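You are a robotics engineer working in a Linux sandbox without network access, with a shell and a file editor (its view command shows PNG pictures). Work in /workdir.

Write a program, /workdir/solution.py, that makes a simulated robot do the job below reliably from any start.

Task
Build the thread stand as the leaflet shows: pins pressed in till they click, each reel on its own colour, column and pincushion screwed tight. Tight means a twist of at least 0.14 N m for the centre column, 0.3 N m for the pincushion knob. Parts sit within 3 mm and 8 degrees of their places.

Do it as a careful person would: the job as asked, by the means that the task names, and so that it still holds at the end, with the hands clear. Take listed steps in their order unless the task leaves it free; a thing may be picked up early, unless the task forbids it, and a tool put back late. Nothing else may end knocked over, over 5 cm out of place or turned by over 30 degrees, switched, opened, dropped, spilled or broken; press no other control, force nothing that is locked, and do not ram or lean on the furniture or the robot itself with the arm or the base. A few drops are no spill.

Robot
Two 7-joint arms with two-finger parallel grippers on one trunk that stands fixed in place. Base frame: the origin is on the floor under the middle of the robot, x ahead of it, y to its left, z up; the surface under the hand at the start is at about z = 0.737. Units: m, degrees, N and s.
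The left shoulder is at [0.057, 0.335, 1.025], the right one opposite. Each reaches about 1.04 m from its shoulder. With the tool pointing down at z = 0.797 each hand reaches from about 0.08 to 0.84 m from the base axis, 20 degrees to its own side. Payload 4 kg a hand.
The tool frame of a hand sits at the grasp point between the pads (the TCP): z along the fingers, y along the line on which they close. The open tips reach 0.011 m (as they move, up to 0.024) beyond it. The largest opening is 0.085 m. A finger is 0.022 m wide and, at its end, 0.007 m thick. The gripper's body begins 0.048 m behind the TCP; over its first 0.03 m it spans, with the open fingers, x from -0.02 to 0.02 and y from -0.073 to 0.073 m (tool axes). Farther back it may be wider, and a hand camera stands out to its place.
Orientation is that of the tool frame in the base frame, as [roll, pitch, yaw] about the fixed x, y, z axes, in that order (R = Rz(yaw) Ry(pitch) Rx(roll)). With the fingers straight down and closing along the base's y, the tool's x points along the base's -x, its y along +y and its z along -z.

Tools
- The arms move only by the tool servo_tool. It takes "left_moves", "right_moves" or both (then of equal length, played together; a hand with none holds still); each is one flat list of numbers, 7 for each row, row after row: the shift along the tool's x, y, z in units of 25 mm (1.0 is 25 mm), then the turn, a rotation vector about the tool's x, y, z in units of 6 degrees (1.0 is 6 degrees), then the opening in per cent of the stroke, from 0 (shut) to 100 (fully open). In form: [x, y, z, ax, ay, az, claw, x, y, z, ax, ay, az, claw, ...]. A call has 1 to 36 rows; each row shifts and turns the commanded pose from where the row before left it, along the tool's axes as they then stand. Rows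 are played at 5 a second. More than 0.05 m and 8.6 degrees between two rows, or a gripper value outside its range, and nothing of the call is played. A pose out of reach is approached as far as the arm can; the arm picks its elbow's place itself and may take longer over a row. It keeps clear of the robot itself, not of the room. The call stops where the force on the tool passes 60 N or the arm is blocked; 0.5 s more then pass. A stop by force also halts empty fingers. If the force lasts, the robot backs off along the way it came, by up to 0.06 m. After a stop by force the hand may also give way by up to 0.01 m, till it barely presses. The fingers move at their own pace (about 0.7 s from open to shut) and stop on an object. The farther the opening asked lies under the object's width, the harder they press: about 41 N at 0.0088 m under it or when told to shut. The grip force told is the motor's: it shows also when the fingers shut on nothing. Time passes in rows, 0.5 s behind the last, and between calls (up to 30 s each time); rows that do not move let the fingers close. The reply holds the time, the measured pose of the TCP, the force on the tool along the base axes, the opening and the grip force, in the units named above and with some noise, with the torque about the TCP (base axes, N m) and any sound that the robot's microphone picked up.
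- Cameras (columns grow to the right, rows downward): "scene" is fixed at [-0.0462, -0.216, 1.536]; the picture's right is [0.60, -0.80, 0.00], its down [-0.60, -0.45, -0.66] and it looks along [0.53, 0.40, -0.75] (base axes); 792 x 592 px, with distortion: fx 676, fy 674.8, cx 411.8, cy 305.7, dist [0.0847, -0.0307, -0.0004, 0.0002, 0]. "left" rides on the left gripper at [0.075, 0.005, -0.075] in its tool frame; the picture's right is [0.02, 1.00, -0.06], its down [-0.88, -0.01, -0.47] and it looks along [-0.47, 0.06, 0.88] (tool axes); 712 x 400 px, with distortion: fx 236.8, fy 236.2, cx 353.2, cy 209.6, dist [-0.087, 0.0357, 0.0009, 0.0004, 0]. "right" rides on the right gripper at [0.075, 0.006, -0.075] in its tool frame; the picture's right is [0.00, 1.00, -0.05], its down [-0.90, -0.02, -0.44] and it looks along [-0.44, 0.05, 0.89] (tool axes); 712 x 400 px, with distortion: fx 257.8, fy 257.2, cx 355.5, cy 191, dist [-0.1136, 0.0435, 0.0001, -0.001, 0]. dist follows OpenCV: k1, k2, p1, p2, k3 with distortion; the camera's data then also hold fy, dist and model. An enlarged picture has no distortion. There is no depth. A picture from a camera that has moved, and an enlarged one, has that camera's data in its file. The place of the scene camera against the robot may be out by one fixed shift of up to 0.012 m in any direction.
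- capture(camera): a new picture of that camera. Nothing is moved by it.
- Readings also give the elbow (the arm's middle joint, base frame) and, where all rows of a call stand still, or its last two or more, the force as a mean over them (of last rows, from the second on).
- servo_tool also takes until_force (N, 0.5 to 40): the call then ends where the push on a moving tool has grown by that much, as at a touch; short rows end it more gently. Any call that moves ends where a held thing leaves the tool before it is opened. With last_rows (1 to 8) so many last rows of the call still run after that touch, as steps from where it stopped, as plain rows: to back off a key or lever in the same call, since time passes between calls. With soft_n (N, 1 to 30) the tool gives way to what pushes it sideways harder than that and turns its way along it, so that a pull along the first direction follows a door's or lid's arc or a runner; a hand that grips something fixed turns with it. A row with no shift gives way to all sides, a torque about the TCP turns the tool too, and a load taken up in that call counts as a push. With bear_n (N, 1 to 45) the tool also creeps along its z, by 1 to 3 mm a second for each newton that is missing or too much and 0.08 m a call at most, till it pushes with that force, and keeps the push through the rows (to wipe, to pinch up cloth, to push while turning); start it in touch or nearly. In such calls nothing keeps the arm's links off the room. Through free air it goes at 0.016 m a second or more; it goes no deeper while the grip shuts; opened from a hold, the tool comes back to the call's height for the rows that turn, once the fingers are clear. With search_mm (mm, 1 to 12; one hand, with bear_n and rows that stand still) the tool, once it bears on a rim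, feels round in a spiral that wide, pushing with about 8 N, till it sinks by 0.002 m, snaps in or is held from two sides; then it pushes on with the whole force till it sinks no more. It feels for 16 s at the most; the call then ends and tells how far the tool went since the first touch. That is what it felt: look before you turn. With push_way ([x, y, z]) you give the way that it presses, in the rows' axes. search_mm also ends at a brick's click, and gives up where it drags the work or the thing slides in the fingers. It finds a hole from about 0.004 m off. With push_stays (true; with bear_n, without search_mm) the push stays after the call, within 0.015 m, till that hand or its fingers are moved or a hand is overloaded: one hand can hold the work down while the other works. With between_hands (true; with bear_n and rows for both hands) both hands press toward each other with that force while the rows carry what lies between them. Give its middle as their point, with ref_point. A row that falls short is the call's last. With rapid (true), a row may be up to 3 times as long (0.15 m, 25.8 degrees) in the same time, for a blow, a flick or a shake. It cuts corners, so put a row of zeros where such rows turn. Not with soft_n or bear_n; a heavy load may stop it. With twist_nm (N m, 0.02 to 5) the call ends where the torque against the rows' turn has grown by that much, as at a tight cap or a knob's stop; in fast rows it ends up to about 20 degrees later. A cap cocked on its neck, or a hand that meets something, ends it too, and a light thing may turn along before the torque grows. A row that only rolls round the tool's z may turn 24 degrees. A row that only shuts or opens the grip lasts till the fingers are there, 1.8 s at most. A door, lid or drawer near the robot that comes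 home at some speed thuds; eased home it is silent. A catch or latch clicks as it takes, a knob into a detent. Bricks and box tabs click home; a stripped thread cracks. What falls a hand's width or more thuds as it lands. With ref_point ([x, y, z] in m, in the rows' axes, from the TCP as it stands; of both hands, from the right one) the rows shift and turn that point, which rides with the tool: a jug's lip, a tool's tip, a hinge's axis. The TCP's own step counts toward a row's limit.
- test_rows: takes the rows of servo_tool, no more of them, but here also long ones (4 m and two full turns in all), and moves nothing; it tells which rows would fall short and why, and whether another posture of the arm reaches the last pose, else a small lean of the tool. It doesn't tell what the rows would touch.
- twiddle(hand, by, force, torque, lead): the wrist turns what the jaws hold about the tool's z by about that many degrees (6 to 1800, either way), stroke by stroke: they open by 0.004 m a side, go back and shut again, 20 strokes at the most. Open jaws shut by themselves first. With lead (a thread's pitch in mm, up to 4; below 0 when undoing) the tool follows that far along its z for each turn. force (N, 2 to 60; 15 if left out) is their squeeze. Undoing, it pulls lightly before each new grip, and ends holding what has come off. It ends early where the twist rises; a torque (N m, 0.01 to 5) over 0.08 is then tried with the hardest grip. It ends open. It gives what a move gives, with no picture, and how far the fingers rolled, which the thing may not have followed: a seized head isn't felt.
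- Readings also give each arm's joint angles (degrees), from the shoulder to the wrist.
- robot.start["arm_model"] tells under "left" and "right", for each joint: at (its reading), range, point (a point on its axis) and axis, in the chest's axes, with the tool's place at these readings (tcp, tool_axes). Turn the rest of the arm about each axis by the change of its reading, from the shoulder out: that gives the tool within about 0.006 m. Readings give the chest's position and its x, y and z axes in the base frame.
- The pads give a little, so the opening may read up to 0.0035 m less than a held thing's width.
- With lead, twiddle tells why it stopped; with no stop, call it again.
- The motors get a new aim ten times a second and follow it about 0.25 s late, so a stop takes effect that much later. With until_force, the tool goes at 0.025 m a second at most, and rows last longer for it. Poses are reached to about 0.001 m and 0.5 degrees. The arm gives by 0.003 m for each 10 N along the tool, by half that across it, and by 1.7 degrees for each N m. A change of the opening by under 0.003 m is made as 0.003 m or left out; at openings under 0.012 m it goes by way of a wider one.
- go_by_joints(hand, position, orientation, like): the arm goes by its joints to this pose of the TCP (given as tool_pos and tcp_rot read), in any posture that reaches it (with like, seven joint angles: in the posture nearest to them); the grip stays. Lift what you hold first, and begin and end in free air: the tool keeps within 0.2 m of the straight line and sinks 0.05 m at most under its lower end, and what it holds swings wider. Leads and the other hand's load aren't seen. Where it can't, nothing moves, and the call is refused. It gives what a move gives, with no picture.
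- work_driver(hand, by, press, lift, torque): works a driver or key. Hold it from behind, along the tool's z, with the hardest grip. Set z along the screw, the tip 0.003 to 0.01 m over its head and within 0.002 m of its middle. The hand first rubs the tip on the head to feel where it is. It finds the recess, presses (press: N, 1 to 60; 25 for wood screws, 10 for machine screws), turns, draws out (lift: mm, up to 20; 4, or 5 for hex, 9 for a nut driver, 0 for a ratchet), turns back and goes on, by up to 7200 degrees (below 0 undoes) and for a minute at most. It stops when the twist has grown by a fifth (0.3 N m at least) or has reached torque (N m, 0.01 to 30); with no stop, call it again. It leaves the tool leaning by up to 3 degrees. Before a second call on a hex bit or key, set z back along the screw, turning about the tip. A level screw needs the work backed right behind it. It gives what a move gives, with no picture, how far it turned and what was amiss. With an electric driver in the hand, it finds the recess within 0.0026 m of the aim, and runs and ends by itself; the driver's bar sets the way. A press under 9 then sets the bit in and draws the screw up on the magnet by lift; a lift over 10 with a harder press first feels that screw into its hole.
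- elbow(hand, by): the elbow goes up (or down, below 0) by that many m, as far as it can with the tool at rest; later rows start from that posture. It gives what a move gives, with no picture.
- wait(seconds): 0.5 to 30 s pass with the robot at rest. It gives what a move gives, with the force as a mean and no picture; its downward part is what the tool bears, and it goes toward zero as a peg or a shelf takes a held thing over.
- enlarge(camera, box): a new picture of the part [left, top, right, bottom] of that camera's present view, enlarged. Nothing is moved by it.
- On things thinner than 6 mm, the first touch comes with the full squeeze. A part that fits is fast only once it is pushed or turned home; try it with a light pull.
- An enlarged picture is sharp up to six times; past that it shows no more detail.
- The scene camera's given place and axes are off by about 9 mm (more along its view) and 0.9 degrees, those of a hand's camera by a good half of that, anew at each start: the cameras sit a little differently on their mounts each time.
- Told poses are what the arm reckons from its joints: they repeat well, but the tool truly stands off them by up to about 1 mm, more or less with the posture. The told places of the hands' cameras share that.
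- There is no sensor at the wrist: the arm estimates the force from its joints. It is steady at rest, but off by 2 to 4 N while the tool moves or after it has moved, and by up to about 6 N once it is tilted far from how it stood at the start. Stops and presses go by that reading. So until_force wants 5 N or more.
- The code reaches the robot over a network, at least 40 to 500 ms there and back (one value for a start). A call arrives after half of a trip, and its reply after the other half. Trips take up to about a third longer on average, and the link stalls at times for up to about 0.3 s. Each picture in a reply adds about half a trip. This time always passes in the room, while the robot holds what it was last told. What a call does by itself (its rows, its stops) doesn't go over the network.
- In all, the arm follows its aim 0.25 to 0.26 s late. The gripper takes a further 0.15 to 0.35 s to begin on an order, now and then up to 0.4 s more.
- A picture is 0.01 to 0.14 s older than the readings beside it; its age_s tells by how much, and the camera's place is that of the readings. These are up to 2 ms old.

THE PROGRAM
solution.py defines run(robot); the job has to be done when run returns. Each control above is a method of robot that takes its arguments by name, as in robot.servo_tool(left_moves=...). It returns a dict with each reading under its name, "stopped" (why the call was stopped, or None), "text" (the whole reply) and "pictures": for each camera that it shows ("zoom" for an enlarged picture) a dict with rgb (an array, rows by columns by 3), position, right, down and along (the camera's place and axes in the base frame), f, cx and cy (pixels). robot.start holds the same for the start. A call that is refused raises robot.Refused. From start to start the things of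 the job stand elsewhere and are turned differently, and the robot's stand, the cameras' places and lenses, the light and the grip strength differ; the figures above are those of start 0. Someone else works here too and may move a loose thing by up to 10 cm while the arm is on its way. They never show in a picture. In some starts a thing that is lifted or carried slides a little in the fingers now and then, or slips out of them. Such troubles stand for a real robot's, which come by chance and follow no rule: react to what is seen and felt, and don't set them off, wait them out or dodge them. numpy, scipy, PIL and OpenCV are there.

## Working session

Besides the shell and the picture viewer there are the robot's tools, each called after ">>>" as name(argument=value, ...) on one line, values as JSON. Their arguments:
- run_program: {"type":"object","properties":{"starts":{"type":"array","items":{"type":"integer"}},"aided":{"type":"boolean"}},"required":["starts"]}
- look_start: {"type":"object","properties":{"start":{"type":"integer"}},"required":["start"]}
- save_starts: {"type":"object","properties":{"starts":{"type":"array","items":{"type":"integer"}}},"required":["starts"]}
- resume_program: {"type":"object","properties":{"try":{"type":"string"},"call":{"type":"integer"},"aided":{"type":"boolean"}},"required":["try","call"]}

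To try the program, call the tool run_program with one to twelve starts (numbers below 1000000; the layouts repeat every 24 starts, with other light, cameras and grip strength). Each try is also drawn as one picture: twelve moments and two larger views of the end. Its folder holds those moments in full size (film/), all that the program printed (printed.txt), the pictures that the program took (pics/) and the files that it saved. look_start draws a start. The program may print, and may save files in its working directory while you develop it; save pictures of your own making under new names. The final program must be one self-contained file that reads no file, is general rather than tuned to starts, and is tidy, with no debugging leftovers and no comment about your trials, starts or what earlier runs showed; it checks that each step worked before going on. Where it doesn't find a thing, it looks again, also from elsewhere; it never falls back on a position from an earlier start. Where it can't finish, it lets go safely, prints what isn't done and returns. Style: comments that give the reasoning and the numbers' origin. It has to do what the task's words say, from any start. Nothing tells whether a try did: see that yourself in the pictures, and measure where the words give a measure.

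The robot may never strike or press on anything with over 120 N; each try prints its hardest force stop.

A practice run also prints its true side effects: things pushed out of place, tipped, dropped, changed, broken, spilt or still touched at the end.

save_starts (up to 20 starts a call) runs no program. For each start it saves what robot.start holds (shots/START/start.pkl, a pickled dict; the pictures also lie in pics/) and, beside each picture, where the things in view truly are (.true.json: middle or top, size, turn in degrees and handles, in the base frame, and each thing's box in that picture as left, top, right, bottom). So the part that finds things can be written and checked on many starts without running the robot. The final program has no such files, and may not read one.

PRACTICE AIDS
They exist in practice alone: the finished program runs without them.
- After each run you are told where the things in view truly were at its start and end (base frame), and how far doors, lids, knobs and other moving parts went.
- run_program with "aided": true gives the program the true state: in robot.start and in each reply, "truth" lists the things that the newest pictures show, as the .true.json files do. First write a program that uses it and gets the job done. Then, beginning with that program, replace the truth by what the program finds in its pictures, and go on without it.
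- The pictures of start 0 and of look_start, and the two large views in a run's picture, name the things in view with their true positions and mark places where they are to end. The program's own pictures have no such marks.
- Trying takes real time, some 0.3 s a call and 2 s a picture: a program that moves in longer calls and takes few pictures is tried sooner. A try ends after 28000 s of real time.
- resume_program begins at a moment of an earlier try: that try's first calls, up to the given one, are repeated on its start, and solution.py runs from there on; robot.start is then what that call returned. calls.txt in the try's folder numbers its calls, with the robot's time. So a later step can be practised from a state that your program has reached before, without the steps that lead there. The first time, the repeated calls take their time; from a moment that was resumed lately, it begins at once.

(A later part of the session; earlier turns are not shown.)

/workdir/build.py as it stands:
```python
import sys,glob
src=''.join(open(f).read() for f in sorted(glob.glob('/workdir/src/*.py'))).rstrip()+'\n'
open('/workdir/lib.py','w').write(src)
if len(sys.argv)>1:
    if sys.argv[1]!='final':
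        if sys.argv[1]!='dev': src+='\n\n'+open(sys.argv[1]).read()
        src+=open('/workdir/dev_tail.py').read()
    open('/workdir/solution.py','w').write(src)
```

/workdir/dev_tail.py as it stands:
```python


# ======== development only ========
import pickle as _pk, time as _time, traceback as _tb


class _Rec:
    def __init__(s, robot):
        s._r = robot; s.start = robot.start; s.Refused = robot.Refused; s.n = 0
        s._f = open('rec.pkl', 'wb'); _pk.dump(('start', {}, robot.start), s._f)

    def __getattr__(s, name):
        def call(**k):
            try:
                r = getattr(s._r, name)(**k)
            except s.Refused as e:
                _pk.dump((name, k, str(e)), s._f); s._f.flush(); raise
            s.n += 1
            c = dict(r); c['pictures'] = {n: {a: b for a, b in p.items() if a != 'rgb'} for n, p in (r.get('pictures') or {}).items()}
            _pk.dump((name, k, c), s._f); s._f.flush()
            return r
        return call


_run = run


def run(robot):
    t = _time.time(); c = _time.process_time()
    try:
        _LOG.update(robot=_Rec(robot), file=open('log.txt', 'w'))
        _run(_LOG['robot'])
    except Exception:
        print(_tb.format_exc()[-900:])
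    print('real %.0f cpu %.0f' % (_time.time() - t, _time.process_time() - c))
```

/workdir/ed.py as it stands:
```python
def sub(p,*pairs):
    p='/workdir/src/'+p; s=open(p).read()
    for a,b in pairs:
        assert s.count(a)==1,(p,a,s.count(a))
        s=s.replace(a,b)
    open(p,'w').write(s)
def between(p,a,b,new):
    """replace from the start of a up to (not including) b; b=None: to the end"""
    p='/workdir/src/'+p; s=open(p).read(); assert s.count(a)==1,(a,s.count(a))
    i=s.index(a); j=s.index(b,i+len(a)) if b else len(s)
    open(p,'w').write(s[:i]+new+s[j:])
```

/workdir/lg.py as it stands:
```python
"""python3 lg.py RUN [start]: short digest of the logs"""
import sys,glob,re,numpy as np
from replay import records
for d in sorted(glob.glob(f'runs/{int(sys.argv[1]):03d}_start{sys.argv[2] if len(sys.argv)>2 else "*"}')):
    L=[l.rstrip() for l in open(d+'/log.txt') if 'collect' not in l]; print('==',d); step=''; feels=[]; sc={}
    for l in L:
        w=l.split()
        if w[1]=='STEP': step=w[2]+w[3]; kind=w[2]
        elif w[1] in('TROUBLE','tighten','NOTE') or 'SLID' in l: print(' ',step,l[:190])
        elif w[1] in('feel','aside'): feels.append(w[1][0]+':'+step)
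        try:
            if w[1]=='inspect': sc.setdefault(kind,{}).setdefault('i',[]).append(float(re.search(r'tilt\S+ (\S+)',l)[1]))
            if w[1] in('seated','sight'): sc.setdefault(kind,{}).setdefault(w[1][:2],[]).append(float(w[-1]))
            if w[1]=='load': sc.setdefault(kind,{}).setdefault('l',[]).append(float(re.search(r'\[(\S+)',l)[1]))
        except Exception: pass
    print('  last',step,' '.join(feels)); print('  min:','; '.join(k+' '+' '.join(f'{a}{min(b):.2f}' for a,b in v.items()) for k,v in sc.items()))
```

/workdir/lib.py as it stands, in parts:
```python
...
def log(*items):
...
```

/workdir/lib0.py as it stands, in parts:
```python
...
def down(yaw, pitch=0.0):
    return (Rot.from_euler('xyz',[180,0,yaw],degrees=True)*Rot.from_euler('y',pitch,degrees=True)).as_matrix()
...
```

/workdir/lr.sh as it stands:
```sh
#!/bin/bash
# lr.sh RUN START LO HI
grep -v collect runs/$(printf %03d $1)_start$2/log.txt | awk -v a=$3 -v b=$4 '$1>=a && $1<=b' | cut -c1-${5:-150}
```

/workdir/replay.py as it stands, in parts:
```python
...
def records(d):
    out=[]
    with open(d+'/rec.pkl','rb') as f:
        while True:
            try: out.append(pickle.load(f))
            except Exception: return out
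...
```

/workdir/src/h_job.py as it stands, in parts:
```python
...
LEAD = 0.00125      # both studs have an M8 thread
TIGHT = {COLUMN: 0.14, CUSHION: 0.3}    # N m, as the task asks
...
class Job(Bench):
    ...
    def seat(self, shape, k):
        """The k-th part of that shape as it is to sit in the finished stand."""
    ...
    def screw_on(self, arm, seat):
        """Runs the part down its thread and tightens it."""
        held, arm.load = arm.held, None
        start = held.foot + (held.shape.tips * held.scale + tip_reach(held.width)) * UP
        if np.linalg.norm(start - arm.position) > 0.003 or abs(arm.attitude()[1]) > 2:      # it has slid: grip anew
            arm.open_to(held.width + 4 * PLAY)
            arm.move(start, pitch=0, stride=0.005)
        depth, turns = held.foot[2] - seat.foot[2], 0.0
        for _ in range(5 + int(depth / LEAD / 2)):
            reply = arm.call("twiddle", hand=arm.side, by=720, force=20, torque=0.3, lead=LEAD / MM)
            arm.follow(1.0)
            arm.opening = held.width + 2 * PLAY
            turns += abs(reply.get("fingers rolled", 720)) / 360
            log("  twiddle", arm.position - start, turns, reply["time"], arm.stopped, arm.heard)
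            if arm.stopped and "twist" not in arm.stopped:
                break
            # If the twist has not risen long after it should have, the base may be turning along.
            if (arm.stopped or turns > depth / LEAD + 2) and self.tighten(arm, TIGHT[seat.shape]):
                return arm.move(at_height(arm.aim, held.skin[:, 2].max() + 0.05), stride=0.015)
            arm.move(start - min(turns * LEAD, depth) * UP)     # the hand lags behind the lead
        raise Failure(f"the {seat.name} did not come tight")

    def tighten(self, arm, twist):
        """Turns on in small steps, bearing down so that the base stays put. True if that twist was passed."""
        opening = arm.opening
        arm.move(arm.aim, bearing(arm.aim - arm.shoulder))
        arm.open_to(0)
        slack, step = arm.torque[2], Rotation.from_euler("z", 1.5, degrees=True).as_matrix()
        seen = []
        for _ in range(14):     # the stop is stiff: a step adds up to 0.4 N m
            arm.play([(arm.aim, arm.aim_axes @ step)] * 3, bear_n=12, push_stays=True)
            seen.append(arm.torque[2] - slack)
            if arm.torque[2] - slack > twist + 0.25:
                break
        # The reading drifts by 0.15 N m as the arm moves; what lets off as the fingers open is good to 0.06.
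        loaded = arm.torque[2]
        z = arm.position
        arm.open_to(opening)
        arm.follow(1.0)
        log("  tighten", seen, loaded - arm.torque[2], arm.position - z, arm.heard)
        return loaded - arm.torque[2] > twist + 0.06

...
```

>>> run_program(starts=[15,22,1,2], aided=true)

```text
start 15: the program ran to its end; ended at 2086 s after 978 calls; force stops 0; side effects: none; picture: runs/027_start15/film.png
truly, at the start (base frame, m): thread stand base middle [0.532, 0.171, 0.757], turned -92.0 degrees; red cotton reel middle [0.523, 0.565, 0.76], turned 89.0 degrees; orange cotton reel middle [0.508, 0.635, 0.752], turned -154.0 degrees; yellow cotton reel middle [0.374, 0.436, 0.76], turned -4.0 degrees; green cotton reel middle [0.517, 0.32, 0.76], turned -146.0 degrees; blue cotton reel middle [0.408, 0.531, 0.76], turned 23.0 degrees; purple cotton reel middle [0.373, 0.359, 0.76], turned -86.0 degrees; wound bobbin middle [0.473, -0.234, 0.745], turned 33.0 degrees; wound bobbin middle [0.326, 0.12, 0.745], turned 109.0 degrees; wound bobbin middle [0.294, 0.073, 0.74], turned -107.0 degrees; wound bobbin middle [0.347, 0.285, 0.745], turned -52.0 degrees; wound bobbin middle [0.271, -0.077, 0.74], turned -103.0 degrees; bobbin tier middle [0.615, -0.202, 0.753], turned 92.0 degrees; spool pin middle [0.613, 0.328, 0.769], turned 96.0 degrees; spool pin middle [0.619, 0.366, 0.769], turned -94.0 degrees; spool pin middle [0.624, 0.404, 0.769], turned 33.0 degrees
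truly, at the end (base frame, m): thread stand base middle [0.533, 0.171, 0.757], turned -92.0 degrees; red cotton reel middle [0.471, 0.173, 0.783], turned 39.0 degrees; orange cotton reel middle [0.5, 0.12, 0.783], turned -156.0 degrees; yellow cotton reel middle [0.561, 0.117, 0.783], turned -3.0 degrees; green cotton reel middle [0.594, 0.169, 0.783], turned -144.0 degrees; blue cotton reel middle [0.565, 0.223, 0.783], turned 24.0 degrees; purple cotton reel middle [0.504, 0.226, 0.783], turned -86.0 degrees; wound bobbin middle [0.561, 0.151, 0.857], turned 49.0 degrees; wound bobbin middle [0.522, 0.138, 0.857], turned 117.0 degrees; wound bobbin middle [0.523, 0.205, 0.857], turned -118.0 degrees; wound bobbin middle [0.498, 0.173, 0.857], turned -65.0 degrees; wound bobbin middle [0.562, 0.192, 0.857], turned -179.0 degrees; bobbin tier middle [0.533, 0.172, 0.858], turned 125.0 degrees; spool pin middle [0.471, 0.174, 0.781], turned 55.0 degrees; spool pin middle [0.5, 0.119, 0.781], turned -104.0 degrees; spool pin middle [0.561, 0.117, 0.781], turned 34.0 degrees
real 3551 cpu 118

start 22: the program ran to its end; ended at 2027 s after 1027 calls; force stops 0; side effects: none; picture: runs/027_start22/film.png
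truly, at the start (base frame, m): thread stand base middle [0.558, 0.137, 0.771], turned -41.0 degrees; red cotton reel middle [0.515, 0.355, 0.775], turned 154.0 degrees; orange cotton reel middle [0.598, 0.45, 0.775], turned 98.0 degrees; yellow cotton reel middle [0.505, 0.404, 0.775], turned 37.0 degrees; green cotton reel middle [0.458, 0.357, 0.775], turned 154.0 degrees; blue cotton reel middle [0.59, 0.622, 0.759], turned -179.0 degrees; purple cotton reel middle [0.654, 0.507, 0.775], turned -49.0 degrees; wound bobbin middle [0.351, 0.101, 0.755], turned -79.0 degrees; wound bobbin middle [0.457, -0.323, 0.751], turned -147.0 degrees; wound bobbin middle [0.342, -0.005, 0.759], turned -4.0 degrees; wound bobbin middle [0.518, -0.148, 0.759], turned 44.0 degrees; wound bobbin middle [0.396, 0.0, 0.759], turned 80.0 degrees; bobbin tier middle [0.562, -0.244, 0.767], turned 158.0 degrees; spool pin middle [0.669, 0.304, 0.783], turned 131.0 degrees; spool pin middle [0.675, 0.341, 0.783], turned -135.0 degrees; spool pin middle [0.653, 0.387, 0.783], turned -63.0 degrees
truly, at the end (base frame, m): thread stand base middle [0.558, 0.137, 0.771], turned -45.0 degrees; red cotton reel middle [0.515, 0.094, 0.798], turned 67.0 degrees; orange cotton reel middle [0.573, 0.077, 0.798], turned 91.0 degrees; yellow cotton reel middle [0.617, 0.12, 0.798], turned 28.0 degrees; green cotton reel middle [0.602, 0.18, 0.798], turned 148.0 degrees; blue cotton reel middle [0.542, 0.196, 0.798], turned -12.0 degrees; purple cotton reel middle [0.499, 0.153, 0.798], turned -147.0 degrees; wound bobbin middle [0.528, 0.154, 0.872], turned -57.0 degrees; wound bobbin middle [0.565, 0.171, 0.872], turned -123.0 degrees; wound bobbin middle [0.533, 0.113, 0.872], turned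 -15.0 degrees; wound bobbin middle [0.594, 0.142, 0.872], turned 44.0 degrees; wound bobbin middle [0.574, 0.105, 0.872], turned 86.0 degrees; bobbin tier middle [0.558, 0.137, 0.872], turned 170.0 degrees; spool pin middle [0.573, 0.077, 0.795], turned 123.0 degrees; spool pin middle [0.617, 0.12, 0.795], turned -143.0 degrees; spool pin middle [0.514, 0.093, 0.795], turned -68.0 degrees
real 3544 cpu 174

start 1: the program ran to its end; ended at 1502 s after 788 calls; force stops 0; side effects: none; picture: runs/027_start1/film.png
truly, at the start (base frame, m): thread stand base middle [0.362, 0.042, 0.76], turned -76.0 degrees; red cotton reel middle [0.303, 0.317, 0.764], turned -111.0 degrees; orange cotton reel middle [0.294, 0.21, 0.764], turned 121.0 degrees; yellow cotton reel middle [0.271, 0.412, 0.764], turned -162.0 degrees; green cotton reel middle [0.445, 0.273, 0.764], turned 102.0 degrees; purple cotton reel middle [0.36, 0.161, 0.764], turned 160.0 degrees; wound bobbin middle [0.296, -0.302, 0.748], turned 180.0 degrees; wound bobbin middle [0.264, -0.041, 0.748], turned 5.0 degrees; wound bobbin middle [0.347, -0.308, 0.748], turned 129.0 degrees; wound bobbin middle [0.271, -0.247, 0.748], turned 127.0 degrees; wound bobbin middle [0.426, -0.299, 0.748], turned -172.0 degrees; bobbin tier middle [0.462, -0.214, 0.756], turned 39.0 degrees; spool pin middle [0.532, 0.251, 0.773], turned -79.0 degrees; spool pin middle [0.514, 0.29, 0.773], turned 38.0 degrees; spool pin middle [0.535, 0.331, 0.773], turned -92.0 degrees; spool pin middle [0.536, 0.37, 0.773], turned 37.0 degrees
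truly, at the end (base frame, m): thread stand base middle [0.362, 0.043, 0.76], turned -80.0 degrees; red cotton reel middle [0.299, 0.032, 0.788], turned -99.0 degrees; orange cotton reel middle [0.339, -0.017, 0.788], turned 120.0 degrees; yellow cotton reel middle [0.402, -0.007, 0.788], turned -170.0 degrees; green cotton reel middle [0.424, 0.053, 0.788], turned 102.0 degrees; blue cotton reel middle [0.385, 0.102, 0.788], turned -138.0 degrees; purple cotton reel middle [0.321, 0.092, 0.788], turned 164.0 degrees; wound bobbin middle [0.346, 0.075, 0.864], turned -173.0 degrees; wound bobbin middle [0.326, 0.037, 0.864], turned 2.0 degrees; wound bobbin middle [0.356, 0.007, 0.864], turned 142.0 degrees; wound bobbin middle [0.388, 0.068, 0.864], turned 142.0 degrees; wound bobbin middle [0.394, 0.026, 0.864], turned -159.0 degrees; bobbin tier middle [0.362, 0.043, 0.864], turned 63.0 degrees; spool pin middle [0.424, 0.053, 0.785], turned -79.0 degrees; spool pin middle [0.34, -0.017, 0.785], turned 38.0 degrees; spool pin middle [0.384, 0.102, 0.785], turned -92.0 degrees
real 3058 cpu 79

start 2: the program ran to its end; ended at 1993 s after 1025 calls; force stops 0; side effects: none; picture: runs/027_start2/film.png
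truly, at the start (base frame, m): thread stand base middle [0.493, 0.222, 0.758], turned -19.0 degrees; red cotton reel middle [0.348, 0.216, 0.762], turned 159.0 degrees; orange cotton reel middle [0.405, 0.476, 0.762], turned 157.0 degrees; yellow cotton reel middle [0.395, 0.552, 0.762], turned 98.0 degrees; green cotton reel middle [0.502, 0.569, 0.762], turned -2.0 degrees; blue cotton reel middle [0.337, 0.456, 0.762], turned -1.0 degrees; purple cotton reel middle [0.339, 0.277, 0.762], turned 94.0 degrees; wound bobbin middle [0.361, -0.289, 0.746], turned 26.0 degrees; wound bobbin middle [0.371, 0.135, 0.746], turned -110.0 degrees; wound bobbin middle [0.388, 0.038, 0.746], turned -130.0 degrees; wound bobbin middle [0.464, 0.082, 0.746], turned -177.0 degrees; wound bobbin middle [0.394, -0.257, 0.746], turned -92.0 degrees; bobbin tier middle [0.565, -0.219, 0.754], turned 4.0 degrees; spool pin middle [0.573, 0.302, 0.771], turned 179.0 degrees; spool pin middle [0.595, 0.361, 0.771], turned -94.0 degrees; spool pin middle [0.575, 0.414, 0.771], turned -20.0 degrees
truly, at the end (base frame, m): thread stand base middle [0.493, 0.222, 0.758], turned -20.0 degrees; red cotton reel middle [0.473, 0.163, 0.785], turned 158.0 degrees; orange cotton reel middle [0.534, 0.174, 0.785], turned 159.0 degrees; yellow cotton reel middle [0.554, 0.233, 0.785], turned 98.0 degrees; green cotton reel middle [0.514, 0.28, 0.785], turned -2.0 degrees; blue cotton reel middle [0.452, 0.269, 0.785], turned -1.0 degrees; purple cotton reel middle [0.432, 0.21, 0.785], turned 94.0 degrees; wound bobbin middle [0.481, 0.188, 0.86], turned 34.0 degrees; wound bobbin middle [0.521, 0.2, 0.86], turned -94.0 degrees; wound bobbin middle [0.523, 0.242, 0.86], turned -109.0 degrees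; wound bobbin middle [0.483, 0.256, 0.86], turned -176.0 degrees; wound bobbin middle [0.457, 0.222, 0.86], turned -58.0 degrees; bobbin tier middle [0.493, 0.222, 0.86], turned -19.0 degrees; spool pin middle [0.472, 0.163, 0.782], turned -180.0 degrees; spool pin middle [0.533, 0.174, 0.782], turned -94.0 degrees; spool pin middle [0.554, 0.233, 0.782], turned -19.0 degrees
real 3662 cpu 121
```

```bash
cd /workdir && cp -r src src_v027; python3 lg.py 27 | cut -c1-170; ls runs/027_start2 runs/027_start2/film | head -40 | tr '\n' ' '
```

```text
== runs/027_start1
  column0 102   tighten [0.12 0.21 0.51] 0.57 (0.1 0.0 -6.3)
  pincushion0 778   tighten [0.33 0.8] 0.75 (-0.3 0.2 -6.2)
  last pincushion0 f:pin2 f:pin3 a:reel0 a:reel2 a:bobbin3 a:bobbin4
  min: column i0.63 l0.51 si0.90 se0.56; pin i0.50 l0.39 si0.83 se0.60; reel i0.81 l0.57 si0.72 se0.84; tier i0.71 l0.65 si0.82 se0.55; bobbin i0.74 l0.47 si0.51 se0.61; 
== runs/027_start15
  column0 83 TROUBLE the column slipped out of the fingers
  column0 186   tighten [0.11 0.13 0.35 0.34 0.23 0.25 0.35 0.39 0.26 0.4] 0.35 (-1.2 0.5 -7.8)
  pin3 310   load SLID (0.4 -0.1 -0.0) [0.401 0.746] (-0.1 -0.1 17.4) 0.733
  pin3 314   load SLID (1.2 -0.1 -0.0) [0.502 0.738] (0.3 -0.1 15.8) -0.149
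  reel4 526 TROUBLE the blue reel slipped out of the fingers
  bobbin4 888   load SLID (-0.3 0.1 -0.0) [0.692 0.828] (-0.2 -0.1 2.9) 9.42
  pincushion0 968   tighten [0.17 0.46 0.43 0.35 0.35 0.39 0.47 0.57] 0.63 (-1.8 1.1 -10.2)
  last pincushion0 f:pin0 f:pin1 f:pin2 f:reel0 a:tier0 a:bobbin2 a:bobbin3 a:bobbin4
  min: column i0.64 se0.03 l0.47 si0.88; pin i0.46 l0.40 si0.78 se0.40; reel i0.79 l0.59 si0.67 se0.17; tier i0.71 l0.60 si0.82 se0.57; bobbin i0.52 l0.48 si0.54 se0.59; 
== runs/027_start2
  column0 87 TROUBLE the column slipped out of the fingers
  column0 187   tighten [0.18 0.25 0.78] 0.53 (-0.5 0.2 -5.7)
  pin5 392 TROUBLE the pin slipped out of the fingers
  tier0 671 TROUBLE the tier slipped out of the fingers
  pincushion0 1015   tighten [0.1 0.04 0.66] 0.77 (0.0 -0.2 -6.9)
  last pincushion0 f:pin1 f:pin2 f:reel0 a:tier0 a:bobbin4 a:pincushion0
  min: column i0.59 l0.43 se0.01 si0.87; pin i0.56 l0.55 si0.78 se0.47; reel i0.82 l0.63 si0.70 se0.84; tier i0.69 se0.06 l0.50 si0.73; bobbin i0.75 l0.50 si0.49 se0.64; 
== runs/027_start22
  column0 86   load SLID (1.4 0.2 -0.0) [0.426 0.484] (0.1 -0.1 2.8) 0.261
  column0 101   tighten [0.08 0.41] 0.53 (-0.1 0.0 -7.1)
  reel4 453 TROUBLE the blue reel is not where it was
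  reel4 530 TROUBLE the blue reel slipped out of the fingers
  pincushion0 1009   tighten [0.16 0.26 0.68] 0.31 (0.0 -0.2 -7.3)
  pincushion0 1017   tighten [0.2 0.24 0.72] 0.81 (0.1 -0.1 -6.0)
  last pincushion0 f:pin0 f:pin2 a:reel4 a:reel4 a:tier0 a:bobbin2 a:bobbin3 a:bobbin4 a:pincushion0
  min: column i0.67 l0.43 si0.90 se0.55; pin i0.57 l0.62 si0.85 se0.71; reel i0.26 l0.64 si0.73 se0.17; tier i0.69 l0.48 si0.77 se0.59; bobbin i0.62 l0.38 si0.56 se0.69; 
runs/027_start2: calls.txt film film.png log.txt pics printed.txt rec.pkl solution.py  runs/027_start2/film: 00_0s.png 01_36s.png 02_85s.png 03_157s.png 04_251s.png 05_451s.png 06_704s.png 07_977s.png 08_1209s.png 09_1416s.png 10_1742s.png 11_1993s.png 
```

View /workdir/runs/027_start22/film.png

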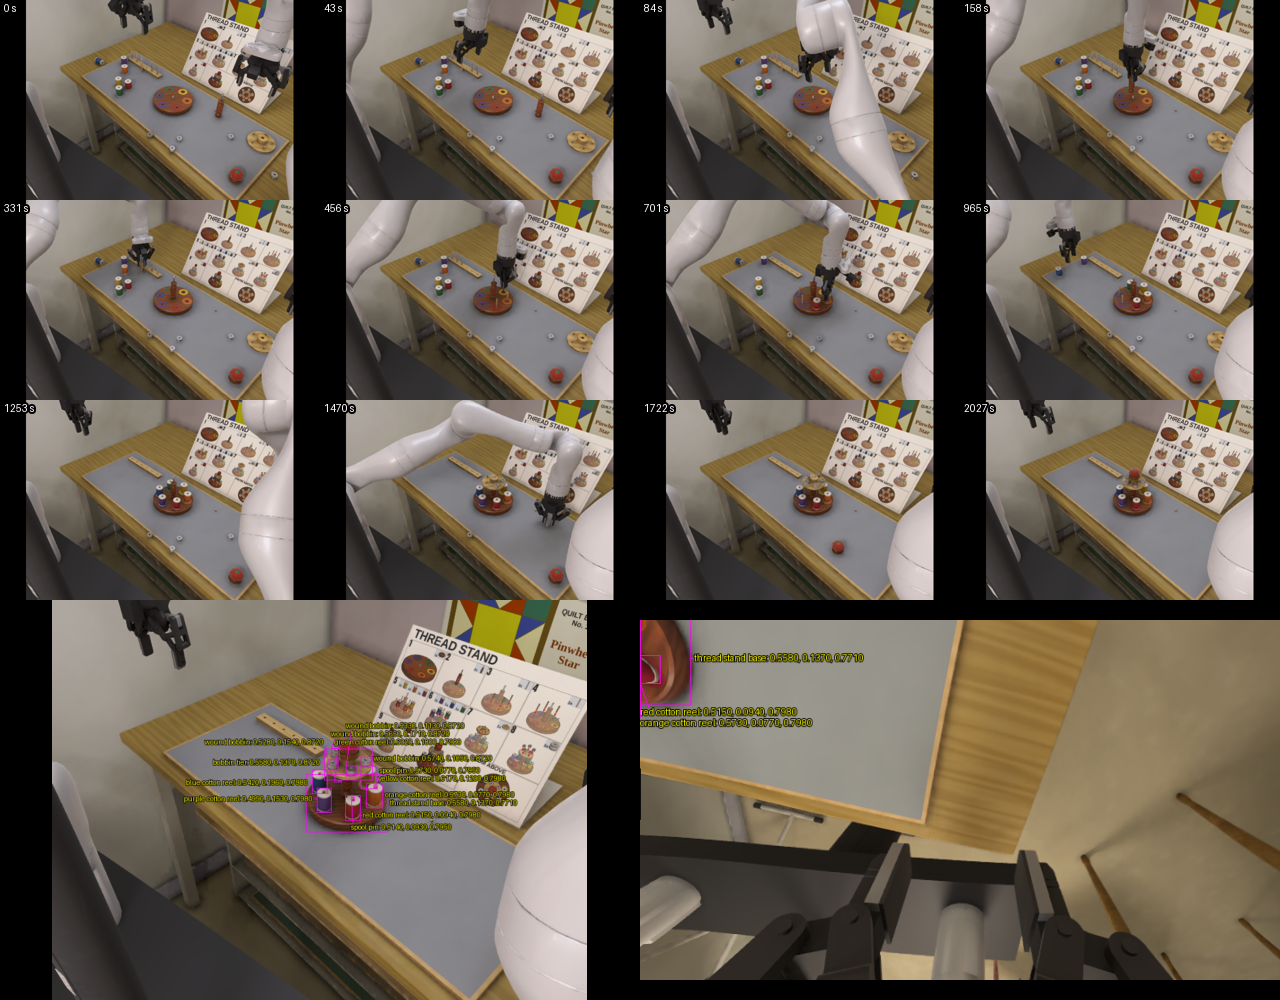

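```bash
cd /workdir && ./lr.sh 27 15 314 330 110 | grep -v sight; ./lr.sh 27 15 810 915 120 | grep "inspect\|pick\|gap\|aside"; echo; ./lr.sh 27 22 420 460 120| grep -v sight; ./lr.sh 27 22 500 535 120 | grep "inspect\|pick\|gap\|aside"; grep -h -A3 "inspect bobbin.*tilt[23][0-9]" runs/027_start22/log.txt | cut -c1-120; grep -h twiddle runs/027_start{15,22}/log.txt | cut -c1-150
```

```text
314   load SLID (1.2 -0.1 -0.0) [0.502 0.738] (0.3 -0.1 15.8) -0.149
317   touch (0.1 0.0 0.2) 0.581
322   down (0.6 -0.1 5.8) stopped in row 9 (le 
323   press (-2.9 -0.0 42.4) [-0.3 0.9 18.9]  snap
327   seated (0.1 -0.1 1.8) 0 0.866
327 STEP pin 4
822 inspect bobbin (276.6 -78.8 739.6) s0.958 tilt89.2 0.524 (-0.2 0.1 -0.5) [0.478 0.513 0.525]
822 pick right 4.18 166 -35 54.2
828   gap -0.00134 (-0.2 0.3 0.5) 
829 aside (370.4 -78.3 764.7) 150 54.2
848 inspect bobbin (353.8 -67.3 738.7) s0.959 tilt0.0 0.77 (-1.0 1.9 -1.3) [0.838 0.649 0.826]
848 pick left -12.1 40 0 0
854   gap 0.000352 (0.4 0.3 -0.5) 
877 inspect bobbin (299.2 71.2 739.9) s0.957 tilt88.3 0.518 (-0.4 0.3 0.2) [0.496 0.486 0.518]
877 pick right 5.91 163 -35 53.3
883   gap -0.00131 (-0.1 0.3 0.5) 
884 aside (386.2 40.8 764.9) 150 53.3
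905 inspect bobbin (373.0 48.2 739.0) s0.957 tilt0.0 0.781 (2.3 -1.1 -0.9) [0.841 0.774 0.733]
905 pick left -13.1 100 0 0
911   gap -0.000811 (0.1 -0.0 -0.2) 

427 inspect blue reel (590.7 600.3 759.9) s0.972 tilt91.5 0.691 (-0.2 -0.8 -0.4) [0.749 0.624 0.605]
427 pick left -2 -88.4 -25 63.5
433   gap 0.000332 (-0.6 -0.2 0.2) 
434 aside (567.5 519.0 790.8) 90 63.3
438   load (0.2 0.4 -0.0) [0.759 0.742] (-1.3 -0.4 2.0) -0.493
453 inspect blue reel (566.7 530.0 754.9) s0.972 tilt2.1 0.26 (-0.9 -1.1 0.8) [0.803 -0.0118 -0.00956]
453 TROUBLE the blue reel is not where it was
453 RECOVER reel 4
520 inspect blue reel (508.2 537.4 753.2) s0.974 tilt0.0 0.837 (0.2 -0.8 -0.9) [0.838 0.856 0.812]
520 pick left -13 110 0 0
526   gap -0.000833 (0.4 0.2 0.2) 
900 inspect bobbin (353.1 101.4 751.1) s0.957 tilt34.0 0.733 (-0.5 -0.1 0.3) [0.795 0.717 0.688]
900 pick right -5.26 172 -12 22
906   gap -0.000917 (-0.0 0.5 0.3) 
907 aside (425.8 40.1 782.3) 180 22.2
171   twiddle (0.8 -0.1 -1.0) 2 374  
173   twiddle (0.4 0.1 -2.7) 3.84 443 the twist at the wrist rose to the torque asked for 
951   twiddle (-0.1 0.0 0.8) 2 1.89e+03  
953   twiddle (-0.3 0.2 -2.3) 4 1.95e+03  
955   twiddle (0.4 0.1 -5.9) 6 2.01e+03  
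957   twiddle (-0.2 0.1 -6.7) 6.2 2.04e+03 the twist at the wrist rose to the torque asked for 
94   twiddle (-0.4 0.7 -1.5) 2 219  
96   twiddle (0.1 0.6 -3.4) 3.45 276 the twist at the wrist rose to the torque asked for 
997   twiddle (0.3 0.0 0.0) 2 1.81e+03  
999   twiddle (0.0 0.0 -3.3) 4 1.88e+03  
1001   twiddle (0.4 0.0 -5.9) 6 1.94e+03  
1003   twiddle (0.5 0.1 -6.2) 6.12 1.97e+03 the twist at the wrist rose to the torque asked for 
1011   twiddle (0.0 0.2 -6.3) 6.12 1.99e+03 the twist at the wrist rose to the torque asked for 
```

```bash
cd /workdir && python3 - <<'EOF'
from ed import *
sub('h_job.py',
("        for _ in range(5 + int(depth / LEAD / 2)):\n","        pushes = itertools.cycle((9, 18, 2))    # a push keeps the base from turning, but uses up the pads' friction\n        for _ in range(5 + int(depth / LEAD / 2)):\n"),
("self.tighten(arm, TIGHT[seat.shape])","self.tighten(arm, TIGHT[seat.shape], next(pushes))"),
('''    def tighten(self, arm, twist):
        """Turns on in small steps, bearing down so that the base stays put. True if that twist was passed."""''',
'''    def tighten(self, arm, twist, push):
        """Turns on in small steps while it pushes down. True if that twist was passed."""'''),
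('Rotation.from_euler("z", 1.5, degrees=True)','Rotation.from_euler("z", 1, degrees=True)'),
("for _ in range(14):     # the stop","for _ in range(18):     # the stop"),
("bear_n=12, push_stays","bear_n=push, push_stays"))
EOF
python3 build.py dev; cat > chk.py <<'EOF'
"""python3 chk.py RUN: sounds, hardest force and mishaps of each try"""
import sys,glob,re,collections,numpy as np
from replay import records
for d in sorted(glob.glob(f'runs/{int(sys.argv[1]):03d}_start*')):
    R=[r for r in records(d) if isinstance(r[2],dict)]
    S=collections.Counter(str(r[2].get('heard')) for r in R if r[2].get('heard'))
    L=[l.rstrip() for l in open(d+'/log.txt')]; step=''; ev=[]
    for l in L:
        w=l.split()
        if w[1]=='STEP': step=w[2][:3]+w[3] if w[2]!='pincushion' else 'cush'
        if w[1]=='TROUBLE': ev.append(f"{w[0]} {step}: {' '.join(w[2:])[:70]}")
        if w[1]=='tighten': ev.append('T'+l.split(']')[1].split()[0])
        if w[1]=='touch' or (w[1]=='square' and abs(float(w[2]))>2.5): ev.append(' '.join(w))
    print(d[9:],dict(S),'; '.join(ev))
EOF
```

```text
(no output)
```

>>> run_program(starts=[0,4,6,7,9,10,12,14], aided=true)

```text
start 0: the program ran to its end; ended at 1785 s after 889 calls; force stops 0; side effects: none; picture: runs/028_start0/film.png
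truly, at the start (base frame, m): thread stand base middle [0.538, 0.195, 0.764], turned -83.0 degrees; red cotton reel middle [0.402, 0.451, 0.768], turned 144.0 degrees; orange cotton reel middle [0.489, 0.404, 0.768], turned 115.0 degrees; yellow cotton reel middle [0.501, 0.625, 0.768], turned 83.0 degrees; green cotton reel middle [0.43, 0.375, 0.768], turned 128.0 degrees; blue cotton reel middle [0.516, 0.511, 0.768], turned -165.0 degrees; purple cotton reel middle [0.616, 0.558, 0.768], turned -11.0 degrees; wound bobbin middle [0.388, 0.243, 0.752], turned 49.0 degrees; wound bobbin middle [0.371, -0.151, 0.752], turned 22.0 degrees; wound bobbin middle [0.369, 0.106, 0.752], turned -87.0 degrees; wound bobbin middle [0.475, -0.112, 0.752], turned 75.0 degrees; wound bobbin middle [0.347, -0.095, 0.752], turned -36.0 degrees; bobbin tier middle [0.569, -0.179, 0.76], turned 107.0 degrees; spool pin middle [0.624, 0.362, 0.776], turned 114.0 degrees; spool pin middle [0.627, 0.394, 0.776], turned -19.0 degrees; spool pin middle [0.657, 0.443, 0.776], turned 81.0 degrees
truly, at the end (base frame, m): thread stand base middle [0.538, 0.195, 0.764], turned -83.0 degrees; red cotton reel middle [0.476, 0.188, 0.791], turned 109.0 degrees; orange cotton reel middle [0.514, 0.138, 0.791], turned 110.0 degrees; yellow cotton reel middle [0.576, 0.145, 0.791], turned 78.0 degrees; green cotton reel middle [0.601, 0.202, 0.791], turned 122.0 degrees; blue cotton reel middle [0.564, 0.253, 0.791], turned -170.0 degrees; purple cotton reel middle [0.501, 0.246, 0.791], turned -18.0 degrees; wound bobbin middle [0.502, 0.193, 0.867], turned 41.0 degrees; wound bobbin middle [0.569, 0.177, 0.867], turned 36.0 degrees; wound bobbin middle [0.53, 0.161, 0.867], turned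 -78.0 degrees; wound bobbin middle [0.524, 0.229, 0.867], turned 92.0 degrees; wound bobbin middle [0.566, 0.219, 0.867], turned -33.0 degrees; bobbin tier middle [0.538, 0.196, 0.867], turned 131.0 degrees; spool pin middle [0.476, 0.188, 0.788], turned 57.0 degrees; spool pin middle [0.513, 0.138, 0.788], turned -23.0 degrees; spool pin middle [0.501, 0.246, 0.788], turned -139.0 degrees
real 3138 cpu 116

start 4: the program ran to its end; ended at 2084 s after 1098 calls; force stops 0; side effects: none; picture: runs/028_start4/film.png
truly, at the start (base frame, m): thread stand base middle [0.441, 0.064, 0.774], turned -78.0 degrees; red cotton reel middle [0.288, 0.064, 0.778], turned -161.0 degrees; orange cotton reel middle [0.424, 0.255, 0.778], turned -67.0 degrees; yellow cotton reel middle [0.325, 0.303, 0.778], turned 1.0 degrees; green cotton reel middle [0.279, 0.37, 0.778], turned 11.0 degrees; blue cotton reel middle [0.345, 0.425, 0.778], turned 33.0 degrees; purple cotton reel middle [0.286, 0.217, 0.778], turned -137.0 degrees; wound bobbin middle [0.296, -0.078, 0.762], turned 69.0 degrees; wound bobbin middle [0.238, -0.129, 0.753], turned 157.0 degrees; wound bobbin middle [0.379, -0.311, 0.762], turned 79.0 degrees; wound bobbin middle [0.319, -0.052, 0.762], turned 102.0 degrees; wound bobbin middle [0.426, -0.22, 0.762], turned -176.0 degrees; bobbin tier middle [0.51, -0.274, 0.77], turned 160.0 degrees; spool pin middle [0.535, 0.218, 0.787], turned -103.0 degrees; spool pin middle [0.537, 0.257, 0.787], turned 93.0 degrees; spool pin middle [0.52, 0.289, 0.787], turned 13.0 degrees
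truly, at the end (base frame, m): thread stand base middle [0.441, 0.065, 0.774], turned -78.0 degrees; red cotton reel middle [0.38, 0.053, 0.801], turned -164.0 degrees; orange cotton reel middle [0.422, 0.006, 0.801], turned -69.0 degrees; yellow cotton reel middle [0.482, 0.019, 0.801], turned 1.0 degrees; green cotton reel middle [0.502, 0.077, 0.801], turned 2.0 degrees; blue cotton reel middle [0.46, 0.124, 0.801], turned 34.0 degrees; purple cotton reel middle [0.399, 0.112, 0.801], turned -142.0 degrees; wound bobbin middle [0.473, 0.049, 0.876], turned 6.0 degrees; wound bobbin middle [0.425, 0.096, 0.876], turned 177.0 degrees; wound bobbin middle [0.406, 0.058, 0.876], turned 109.0 degrees; wound bobbin middle [0.466, 0.09, 0.876], turned 91.0 degrees; wound bobbin middle [0.435, 0.029, 0.876], turned -152.0 degrees; bobbin tier middle [0.441, 0.064, 0.876], turned 136.0 degrees; spool pin middle [0.38, 0.052, 0.798], turned -98.0 degrees; spool pin middle [0.46, 0.124, 0.798], turned 89.0 degrees; spool pin middle [0.482, 0.019, 0.798], turned -3.0 degrees
real 3559 cpu 208

start 6: the program ran to its end; ended at 2858 s after 2017 calls; force stops 0; side effects: none; picture: runs/028_start6/film.png
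truly, at the start (base frame, m): thread stand base middle [0.594, 0.084, 0.772], turned -124.0 degrees; red cotton reel middle [0.457, 0.193, 0.776], turned 78.0 degrees; orange cotton reel middle [0.641, 0.195, 0.776], turned -139.0 degrees; yellow cotton reel middle [0.453, 0.295, 0.776], turned 132.0 degrees; green cotton reel middle [0.541, 0.213, 0.776], turned -99.0 degrees; blue cotton reel middle [0.553, 0.507, 0.776], turned -146.0 degrees; purple cotton reel middle [0.603, 0.366, 0.776], turned -49.0 degrees; wound bobbin middle [0.36, -0.029, 0.761], turned 144.0 degrees; wound bobbin middle [0.412, -0.268, 0.761], turned 101.0 degrees; wound bobbin middle [0.451, -0.366, 0.752], turned -15.0 degrees; wound bobbin middle [0.451, -0.04, 0.761], turned 170.0 degrees; wound bobbin middle [0.469, -0.173, 0.761], turned 30.0 degrees; bobbin tier middle [0.547, -0.245, 0.768], turned 77.0 degrees; spool pin middle [0.666, 0.227, 0.784], turned 99.0 degrees; spool pin middle [0.684, 0.276, 0.784], turned -55.0 degrees; spool pin middle [0.697, 0.308, 0.784], turned 2.0 degrees
truly, at the end (base frame, m): thread stand base middle [0.594, 0.084, 0.772], turned -124.0 degrees; red cotton reel middle [0.457, 0.193, 0.776], turned 78.0 degrees; orange cotton reel middle [0.641, 0.195, 0.776], turned -139.0 degrees; yellow cotton reel middle [0.453, 0.295, 0.776], turned 132.0 degrees; green cotton reel middle [0.541, 0.213, 0.776], turned -99.0 degrees; blue cotton reel middle [0.553, 0.507, 0.776], turned -146.0 degrees; purple cotton reel middle [0.603, 0.366, 0.776], turned -49.0 degrees; wound bobbin middle [0.36, -0.029, 0.761], turned 144.0 degrees; wound bobbin middle [0.412, -0.268, 0.761], turned 101.0 degrees; wound bobbin middle [0.451, -0.366, 0.752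], turned -15.0 degrees; wound bobbin middle [0.451, -0.04, 0.761], turned 170.0 degrees; wound bobbin middle [0.469, -0.173, 0.761], turned 30.0 degrees; bobbin tier middle [0.547, -0.245, 0.768], turned 77.0 degrees; spool pin middle [0.666, 0.227, 0.784], turned 99.0 degrees; spool pin middle [0.684, 0.276, 0.784], turned -55.0 degrees; spool pin middle [0.697, 0.308, 0.784], turned 2.0 degrees
Not finished: the column could not be gripped well. Still to be fitted: 1 x column, 6 x pin, 6 x reel, 1 x tier, 5 x bobbin, 1 x pincushion
real 3079 cpu 144

start 7: the program ran to its end; ended at 1445 s after 714 calls; force stops 0; side effects: none; picture: runs/028_start7/film.png
truly, at the start (base frame, m): thread stand base middle [0.351, -0.114, 0.766], turned -111.0 degrees; red cotton reel middle [0.269, 0.185, 0.769], turned -90.0 degrees; orange cotton reel middle [0.414, 0.332, 0.769], turned 15.0 degrees; yellow cotton reel middle [0.345, 0.21, 0.769], turned -167.0 degrees; green cotton reel middle [0.398, 0.071, 0.769], turned -114.0 degrees; blue cotton reel middle [0.359, 0.151, 0.769], turned -96.0 degrees; purple cotton reel middle [0.442, 0.177, 0.769], turned 148.0 degrees; wound bobbin middle [0.324, -0.315, 0.754], turned 116.0 degrees; wound bobbin middle [0.473, -0.262, 0.754], turned 124.0 degrees; wound bobbin middle [0.444, -0.552, 0.746], turned 135.0 degrees; wound bobbin middle [0.281, -0.292, 0.754], turned -60.0 degrees; wound bobbin middle [0.301, -0.472, 0.754], turned 16.0 degrees; bobbin tier middle [0.534, -0.383, 0.762], turned 105.0 degrees; spool pin middle [0.506, 0.109, 0.778], turned -85.0 degrees; spool pin middle [0.504, 0.147, 0.778], turned -38.0 degrees; spool pin middle [0.501, 0.185, 0.778], turned -161.0 degrees
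truly, at the end (base frame, m): thread stand base middle [0.351, -0.115, 0.766], turned -112.0 degrees; red cotton reel middle [0.294, -0.092, 0.792], turned -99.0 degrees; orange cotton reel middle [0.303, -0.152, 0.792], turned 13.0 degrees; yellow cotton reel middle [0.359, -0.174, 0.792], turned 172.0 degrees; green cotton reel middle [0.407, -0.137, 0.792], turned -115.0 degrees; blue cotton reel middle [0.398, -0.078, 0.792], turned -97.0 degrees; purple cotton reel middle [0.343, -0.055, 0.792], turned 147.0 degrees; wound bobbin middle [0.319, -0.102, 0.865], turned 115.0 degrees; wound bobbin middle [0.369, -0.144, 0.865], turned 139.0 degrees; wound bobbin middle [0.384, -0.106, 0.865], turned 159.0 degrees; wound bobbin middle [0.353, -0.081, 0.865], turned -67.0 degrees; wound bobbin middle [0.329, -0.141, 0.865], turned 32.0 degrees; bobbin tier middle [0.351, -0.115, 0.865], turned 104.0 degrees; spool pin middle [0.342, -0.055, 0.789], turned -85.0 degrees; spool pin middle [0.398, -0.078, 0.789], turned -60.0 degrees; spool pin middle [0.407, -0.137, 0.789], turned 179.0 degrees
real 2997 cpu 73

start 9: the program ran to its end; ended at 1612 s after 750 calls; force stops 0; side effects: none; picture: runs/028_start9/film.png
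truly, at the start (base frame, m): thread stand base middle [0.391, 0.025, 0.775], turned 164.0 degrees; red cotton reel middle [0.307, 0.422, 0.779], turned 87.0 degrees; orange cotton reel middle [0.448, 0.243, 0.779], turned -156.0 degrees; yellow cotton reel middle [0.294, 0.268, 0.779], turned 149.0 degrees; green cotton reel middle [0.439, 0.4, 0.779], turned -161.0 degrees; blue cotton reel middle [0.408, 0.207, 0.779], turned 14.0 degrees; purple cotton reel middle [0.289, 0.16, 0.779], turned 151.0 degrees; wound bobbin middle [0.287, -0.325, 0.763], turned -179.0 degrees; wound bobbin middle [0.228, -0.02, 0.754], turned 31.0 degrees; wound bobbin middle [0.328, -0.403, 0.763], turned 44.0 degrees; wound bobbin middle [0.25, -0.184, 0.763], turned 149.0 degrees; wound bobbin middle [0.394, -0.124, 0.763], turned 120.0 degrees; bobbin tier middle [0.497, -0.251, 0.771], turned -64.0 degrees; spool pin middle [0.509, 0.214, 0.787], turned 63.0 degrees; spool pin middle [0.528, 0.233, 0.787], turned -135.0 degrees; spool pin middle [0.53, 0.271, 0.787], turned -93.0 degrees
truly, at the end (base frame, m): thread stand base middle [0.391, 0.026, 0.775], turned 163.0 degrees; red cotton reel middle [0.409, 0.085, 0.802], turned 91.0 degrees; orange cotton reel middle [0.349, 0.07, 0.802], turned -121.0 degrees; yellow cotton reel middle [0.331, 0.011, 0.802], turned 155.0 degrees; green cotton reel middle [0.373, -0.034, 0.802], turned -156.0 degrees; blue cotton reel middle [0.433, -0.019, 0.802], turned 20.0 degrees; purple cotton reel middle [0.451, 0.04, 0.802], turned 157.0 degrees; wound bobbin middle [0.403, -0.007, 0.876], turned -170.0 degrees; wound bobbin middle [0.364, 0.004, 0.876], turned 48.0 degrees; wound bobbin middle [0.402, 0.06, 0.876], turned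 51.0 degrees; wound bobbin middle [0.427, 0.027, 0.876], turned 156.0 degrees; wound bobbin middle [0.362, 0.046, 0.876], turned 135.0 degrees; bobbin tier middle [0.391, 0.026, 0.876], turned -52.0 degrees; spool pin middle [0.331, 0.011, 0.799], turned 37.0 degrees; spool pin middle [0.373, -0.033, 0.799], turned -129.0 degrees; spool pin middle [0.349, 0.071, 0.799], turned -108.0 degrees
real 3285 cpu 76

start 10: the program ran to its end; ended at 1558 s after 795 calls; force stops 0; side effects: none; picture: runs/028_start10/film.png
truly, at the start (base frame, m): thread stand base middle [0.4, -0.008, 0.773], turned 65.0 degrees; red cotton reel middle [0.294, 0.239, 0.777], turned 92.0 degrees; orange cotton reel middle [0.417, 0.374, 0.777], turned 47.0 degrees; yellow cotton reel middle [0.364, 0.256, 0.777], turned 59.0 degrees; green cotton reel middle [0.304, 0.366, 0.777], turned 55.0 degrees; blue cotton reel middle [0.38, 0.165, 0.777], turned -75.0 degrees; purple cotton reel middle [0.265, 0.342, 0.777], turned -176.0 degrees; wound bobbin middle [0.456, -0.154, 0.761], turned -54.0 degrees; wound bobbin middle [0.306, -0.234, 0.761], turned 119.0 degrees; wound bobbin middle [0.322, -0.527, 0.752], turned -117.0 degrees; wound bobbin middle [0.41, -0.364, 0.761], turned 55.0 degrees; wound bobbin middle [0.316, -0.342, 0.761], turned -157.0 degrees; bobbin tier middle [0.582, -0.281, 0.769], turned -143.0 degrees; spool pin middle [0.512, 0.153, 0.785], turned 124.0 degrees; spool pin middle [0.532, 0.187, 0.785], turned 89.0 degrees; spool pin middle [0.549, 0.219, 0.785], turned -109.0 degrees
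truly, at the end (base frame, m): thread stand base middle [0.399, -0.008, 0.773], turned 41.0 degrees; red cotton reel middle [0.44, -0.054, 0.8], turned 84.0 degrees; orange cotton reel middle [0.46, 0.005, 0.8], turned 38.0 degrees; yellow cotton reel middle [0.419, 0.051, 0.8], turned 50.0 degrees; green cotton reel middle [0.358, 0.04, 0.8], turned -9.0 degrees; blue cotton reel middle [0.339, -0.019, 0.8], turned -85.0 degrees; purple cotton reel middle [0.38, -0.066, 0.8], turned 164.0 degrees; wound bobbin middle [0.382, -0.038, 0.875], turned -63.0 degrees; wound bobbin middle [0.433, 0.007, 0.875], turned 124.0 degrees; wound bobbin middle [0.396, 0.027, 0.875], turned -106.0 degrees; wound bobbin middle [0.365, -0.001, 0.875], turned 85.0 degrees; wound bobbin middle [0.424, -0.034, 0.875], turned -165.0 degrees; bobbin tier middle [0.4, -0.008, 0.875], turned -174.0 degrees; spool pin middle [0.359, 0.039, 0.797], turned 70.0 degrees; spool pin middle [0.338, -0.019, 0.797], turned 65.0 degrees; spool pin middle [0.379, -0.066, 0.797], turned -136.0 degrees
real 2971 cpu 84

start 12: the program ran to its end; ended at 1788 s after 797 calls; force stops 0; side effects: none; picture: runs/028_start12/film.png
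truly, at the start (base frame, m): thread stand base middle [0.474, -0.074, 0.766], turned -73.0 degrees; red cotton reel middle [0.423, 0.252, 0.77], turned 96.0 degrees; orange cotton reel middle [0.295, 0.032, 0.77], turned -96.0 degrees; yellow cotton reel middle [0.305, 0.178, 0.77], turned 104.0 degrees; green cotton reel middle [0.472, 0.044, 0.77], turned 144.0 degrees; blue cotton reel middle [0.311, 0.135, 0.77], turned 65.0 degrees; purple cotton reel middle [0.437, 0.326, 0.77], turned 116.0 degrees; wound bobbin middle [0.356, -0.082, 0.754], turned 28.0 degrees; wound bobbin middle [0.345, -0.478, 0.754], turned 101.0 degrees; wound bobbin middle [0.313, -0.351, 0.754], turned -177.0 degrees; wound bobbin middle [0.454, -0.252, 0.754], turned 75.0 degrees; wound bobbin middle [0.438, -0.446, 0.754], turned -67.0 degrees; bobbin tier middle [0.588, -0.391, 0.762], turned -18.0 degrees; spool pin middle [0.56, 0.098, 0.779], turned -89.0 degrees; spool pin middle [0.559, 0.137, 0.779], turned -73.0 degrees; spool pin middle [0.531, 0.171, 0.779], turned 173.0 degrees
truly, at the end (base frame, m): thread stand base middle [0.474, -0.074, 0.766], turned -74.0 degrees; red cotton reel middle [0.414, -0.091, 0.794], turned 90.0 degrees; orange cotton reel middle [0.459, -0.135, 0.794], turned -100.0 degrees; yellow cotton reel middle [0.519, -0.118, 0.794], turned 119.0 degrees; green cotton reel middle [0.535, -0.057, 0.794], turned 88.0 degrees; blue cotton reel middle [0.489, -0.014, 0.794], turned 61.0 degrees; purple cotton reel middle [0.429, -0.031, 0.794], turned 72.0 degrees; wound bobbin middle [0.44, -0.083, 0.869], turned 35.0 degrees; wound bobbin middle [0.508, -0.087, 0.869], turned 94.0 degrees; wound bobbin middle [0.472, -0.11, 0.869], turned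 -166.0 degrees; wound bobbin middle [0.455, -0.043, 0.869], turned 56.0 degrees; wound bobbin middle [0.498, -0.046, 0.869], turned -51.0 degrees; bobbin tier middle [0.475, -0.074, 0.87], turned -3.0 degrees; spool pin middle [0.429, -0.031, 0.791], turned -113.0 degrees; spool pin middle [0.489, -0.013, 0.791], turned -79.0 degrees; spool pin middle [0.459, -0.136, 0.791], turned -177.0 degrees
real 3552 cpu 86

start 14: the program ran to its end; ended at 1465 s after 732 calls; force stops 0; side effects: none; picture: runs/028_start14/film.png
truly, at the start (base frame, m): thread stand base middle [0.432, -0.002, 0.76], turned -66.0 degrees; red cotton reel middle [0.422, 0.371, 0.764], turned 81.0 degrees; orange cotton reel middle [0.289, 0.252, 0.764], turned -102.0 degrees; yellow cotton reel middle [0.368, 0.308, 0.764], turned -55.0 degrees; green cotton reel middle [0.31, 0.016, 0.764], turned -75.0 degrees; blue cotton reel middle [0.328, 0.365, 0.764], turned 51.0 degrees; purple cotton reel middle [0.274, 0.115, 0.764], turned -147.0 degrees; wound bobbin middle [0.384, -0.405, 0.748], turned 84.0 degrees; wound bobbin middle [0.312, -0.112, 0.748], turned -126.0 degrees; wound bobbin middle [0.273, -0.107, 0.748], turned 22.0 degrees; wound bobbin middle [0.422, -0.457, 0.748], turned 154.0 degrees; wound bobbin middle [0.35, -0.313, 0.748], turned -98.0 degrees; bobbin tier middle [0.523, -0.353, 0.756], turned -68.0 degrees; spool pin middle [0.538, 0.15, 0.773], turned 115.0 degrees; spool pin middle [0.539, 0.189, 0.773], turned -92.0 degrees; spool pin middle [0.54, 0.227, 0.773], turned -23.0 degrees
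truly, at the end (base frame, m): thread stand base middle [0.433, -0.002, 0.76], turned -69.0 degrees; red cotton reel middle [0.376, -0.024, 0.787], turned 71.0 degrees; orange cotton reel middle [0.423, -0.062, 0.787], turned -94.0 degrees; yellow cotton reel middle [0.48, -0.04, 0.787], turned -55.0 degrees; green cotton reel middle [0.49, 0.02, 0.787], turned -76.0 degrees; blue cotton reel middle [0.442, 0.059, 0.787], turned 50.0 degrees; purple cotton reel middle [0.385, 0.037, 0.787], turned -148.0 degrees; wound bobbin middle [0.467, -0.01, 0.861], turned 94.0 degrees; wound bobbin middle [0.41, 0.027, 0.861], turned -126.0 degrees; wound bobbin middle [0.4, -0.013, 0.861], turned 21.0 degrees; wound bobbin middle [0.452, 0.029, 0.861], turned 163.0 degrees; wound bobbin middle [0.434, -0.036, 0.861], turned -85.0 degrees; bobbin tier middle [0.433, -0.001, 0.861], turned -69.0 degrees; spool pin middle [0.375, -0.024, 0.784], turned 125.0 degrees; spool pin middle [0.385, 0.037, 0.784], turned -122.0 degrees; spool pin middle [0.442, 0.059, 0.784], turned -23.0 degrees
real 2926 cpu 75
```

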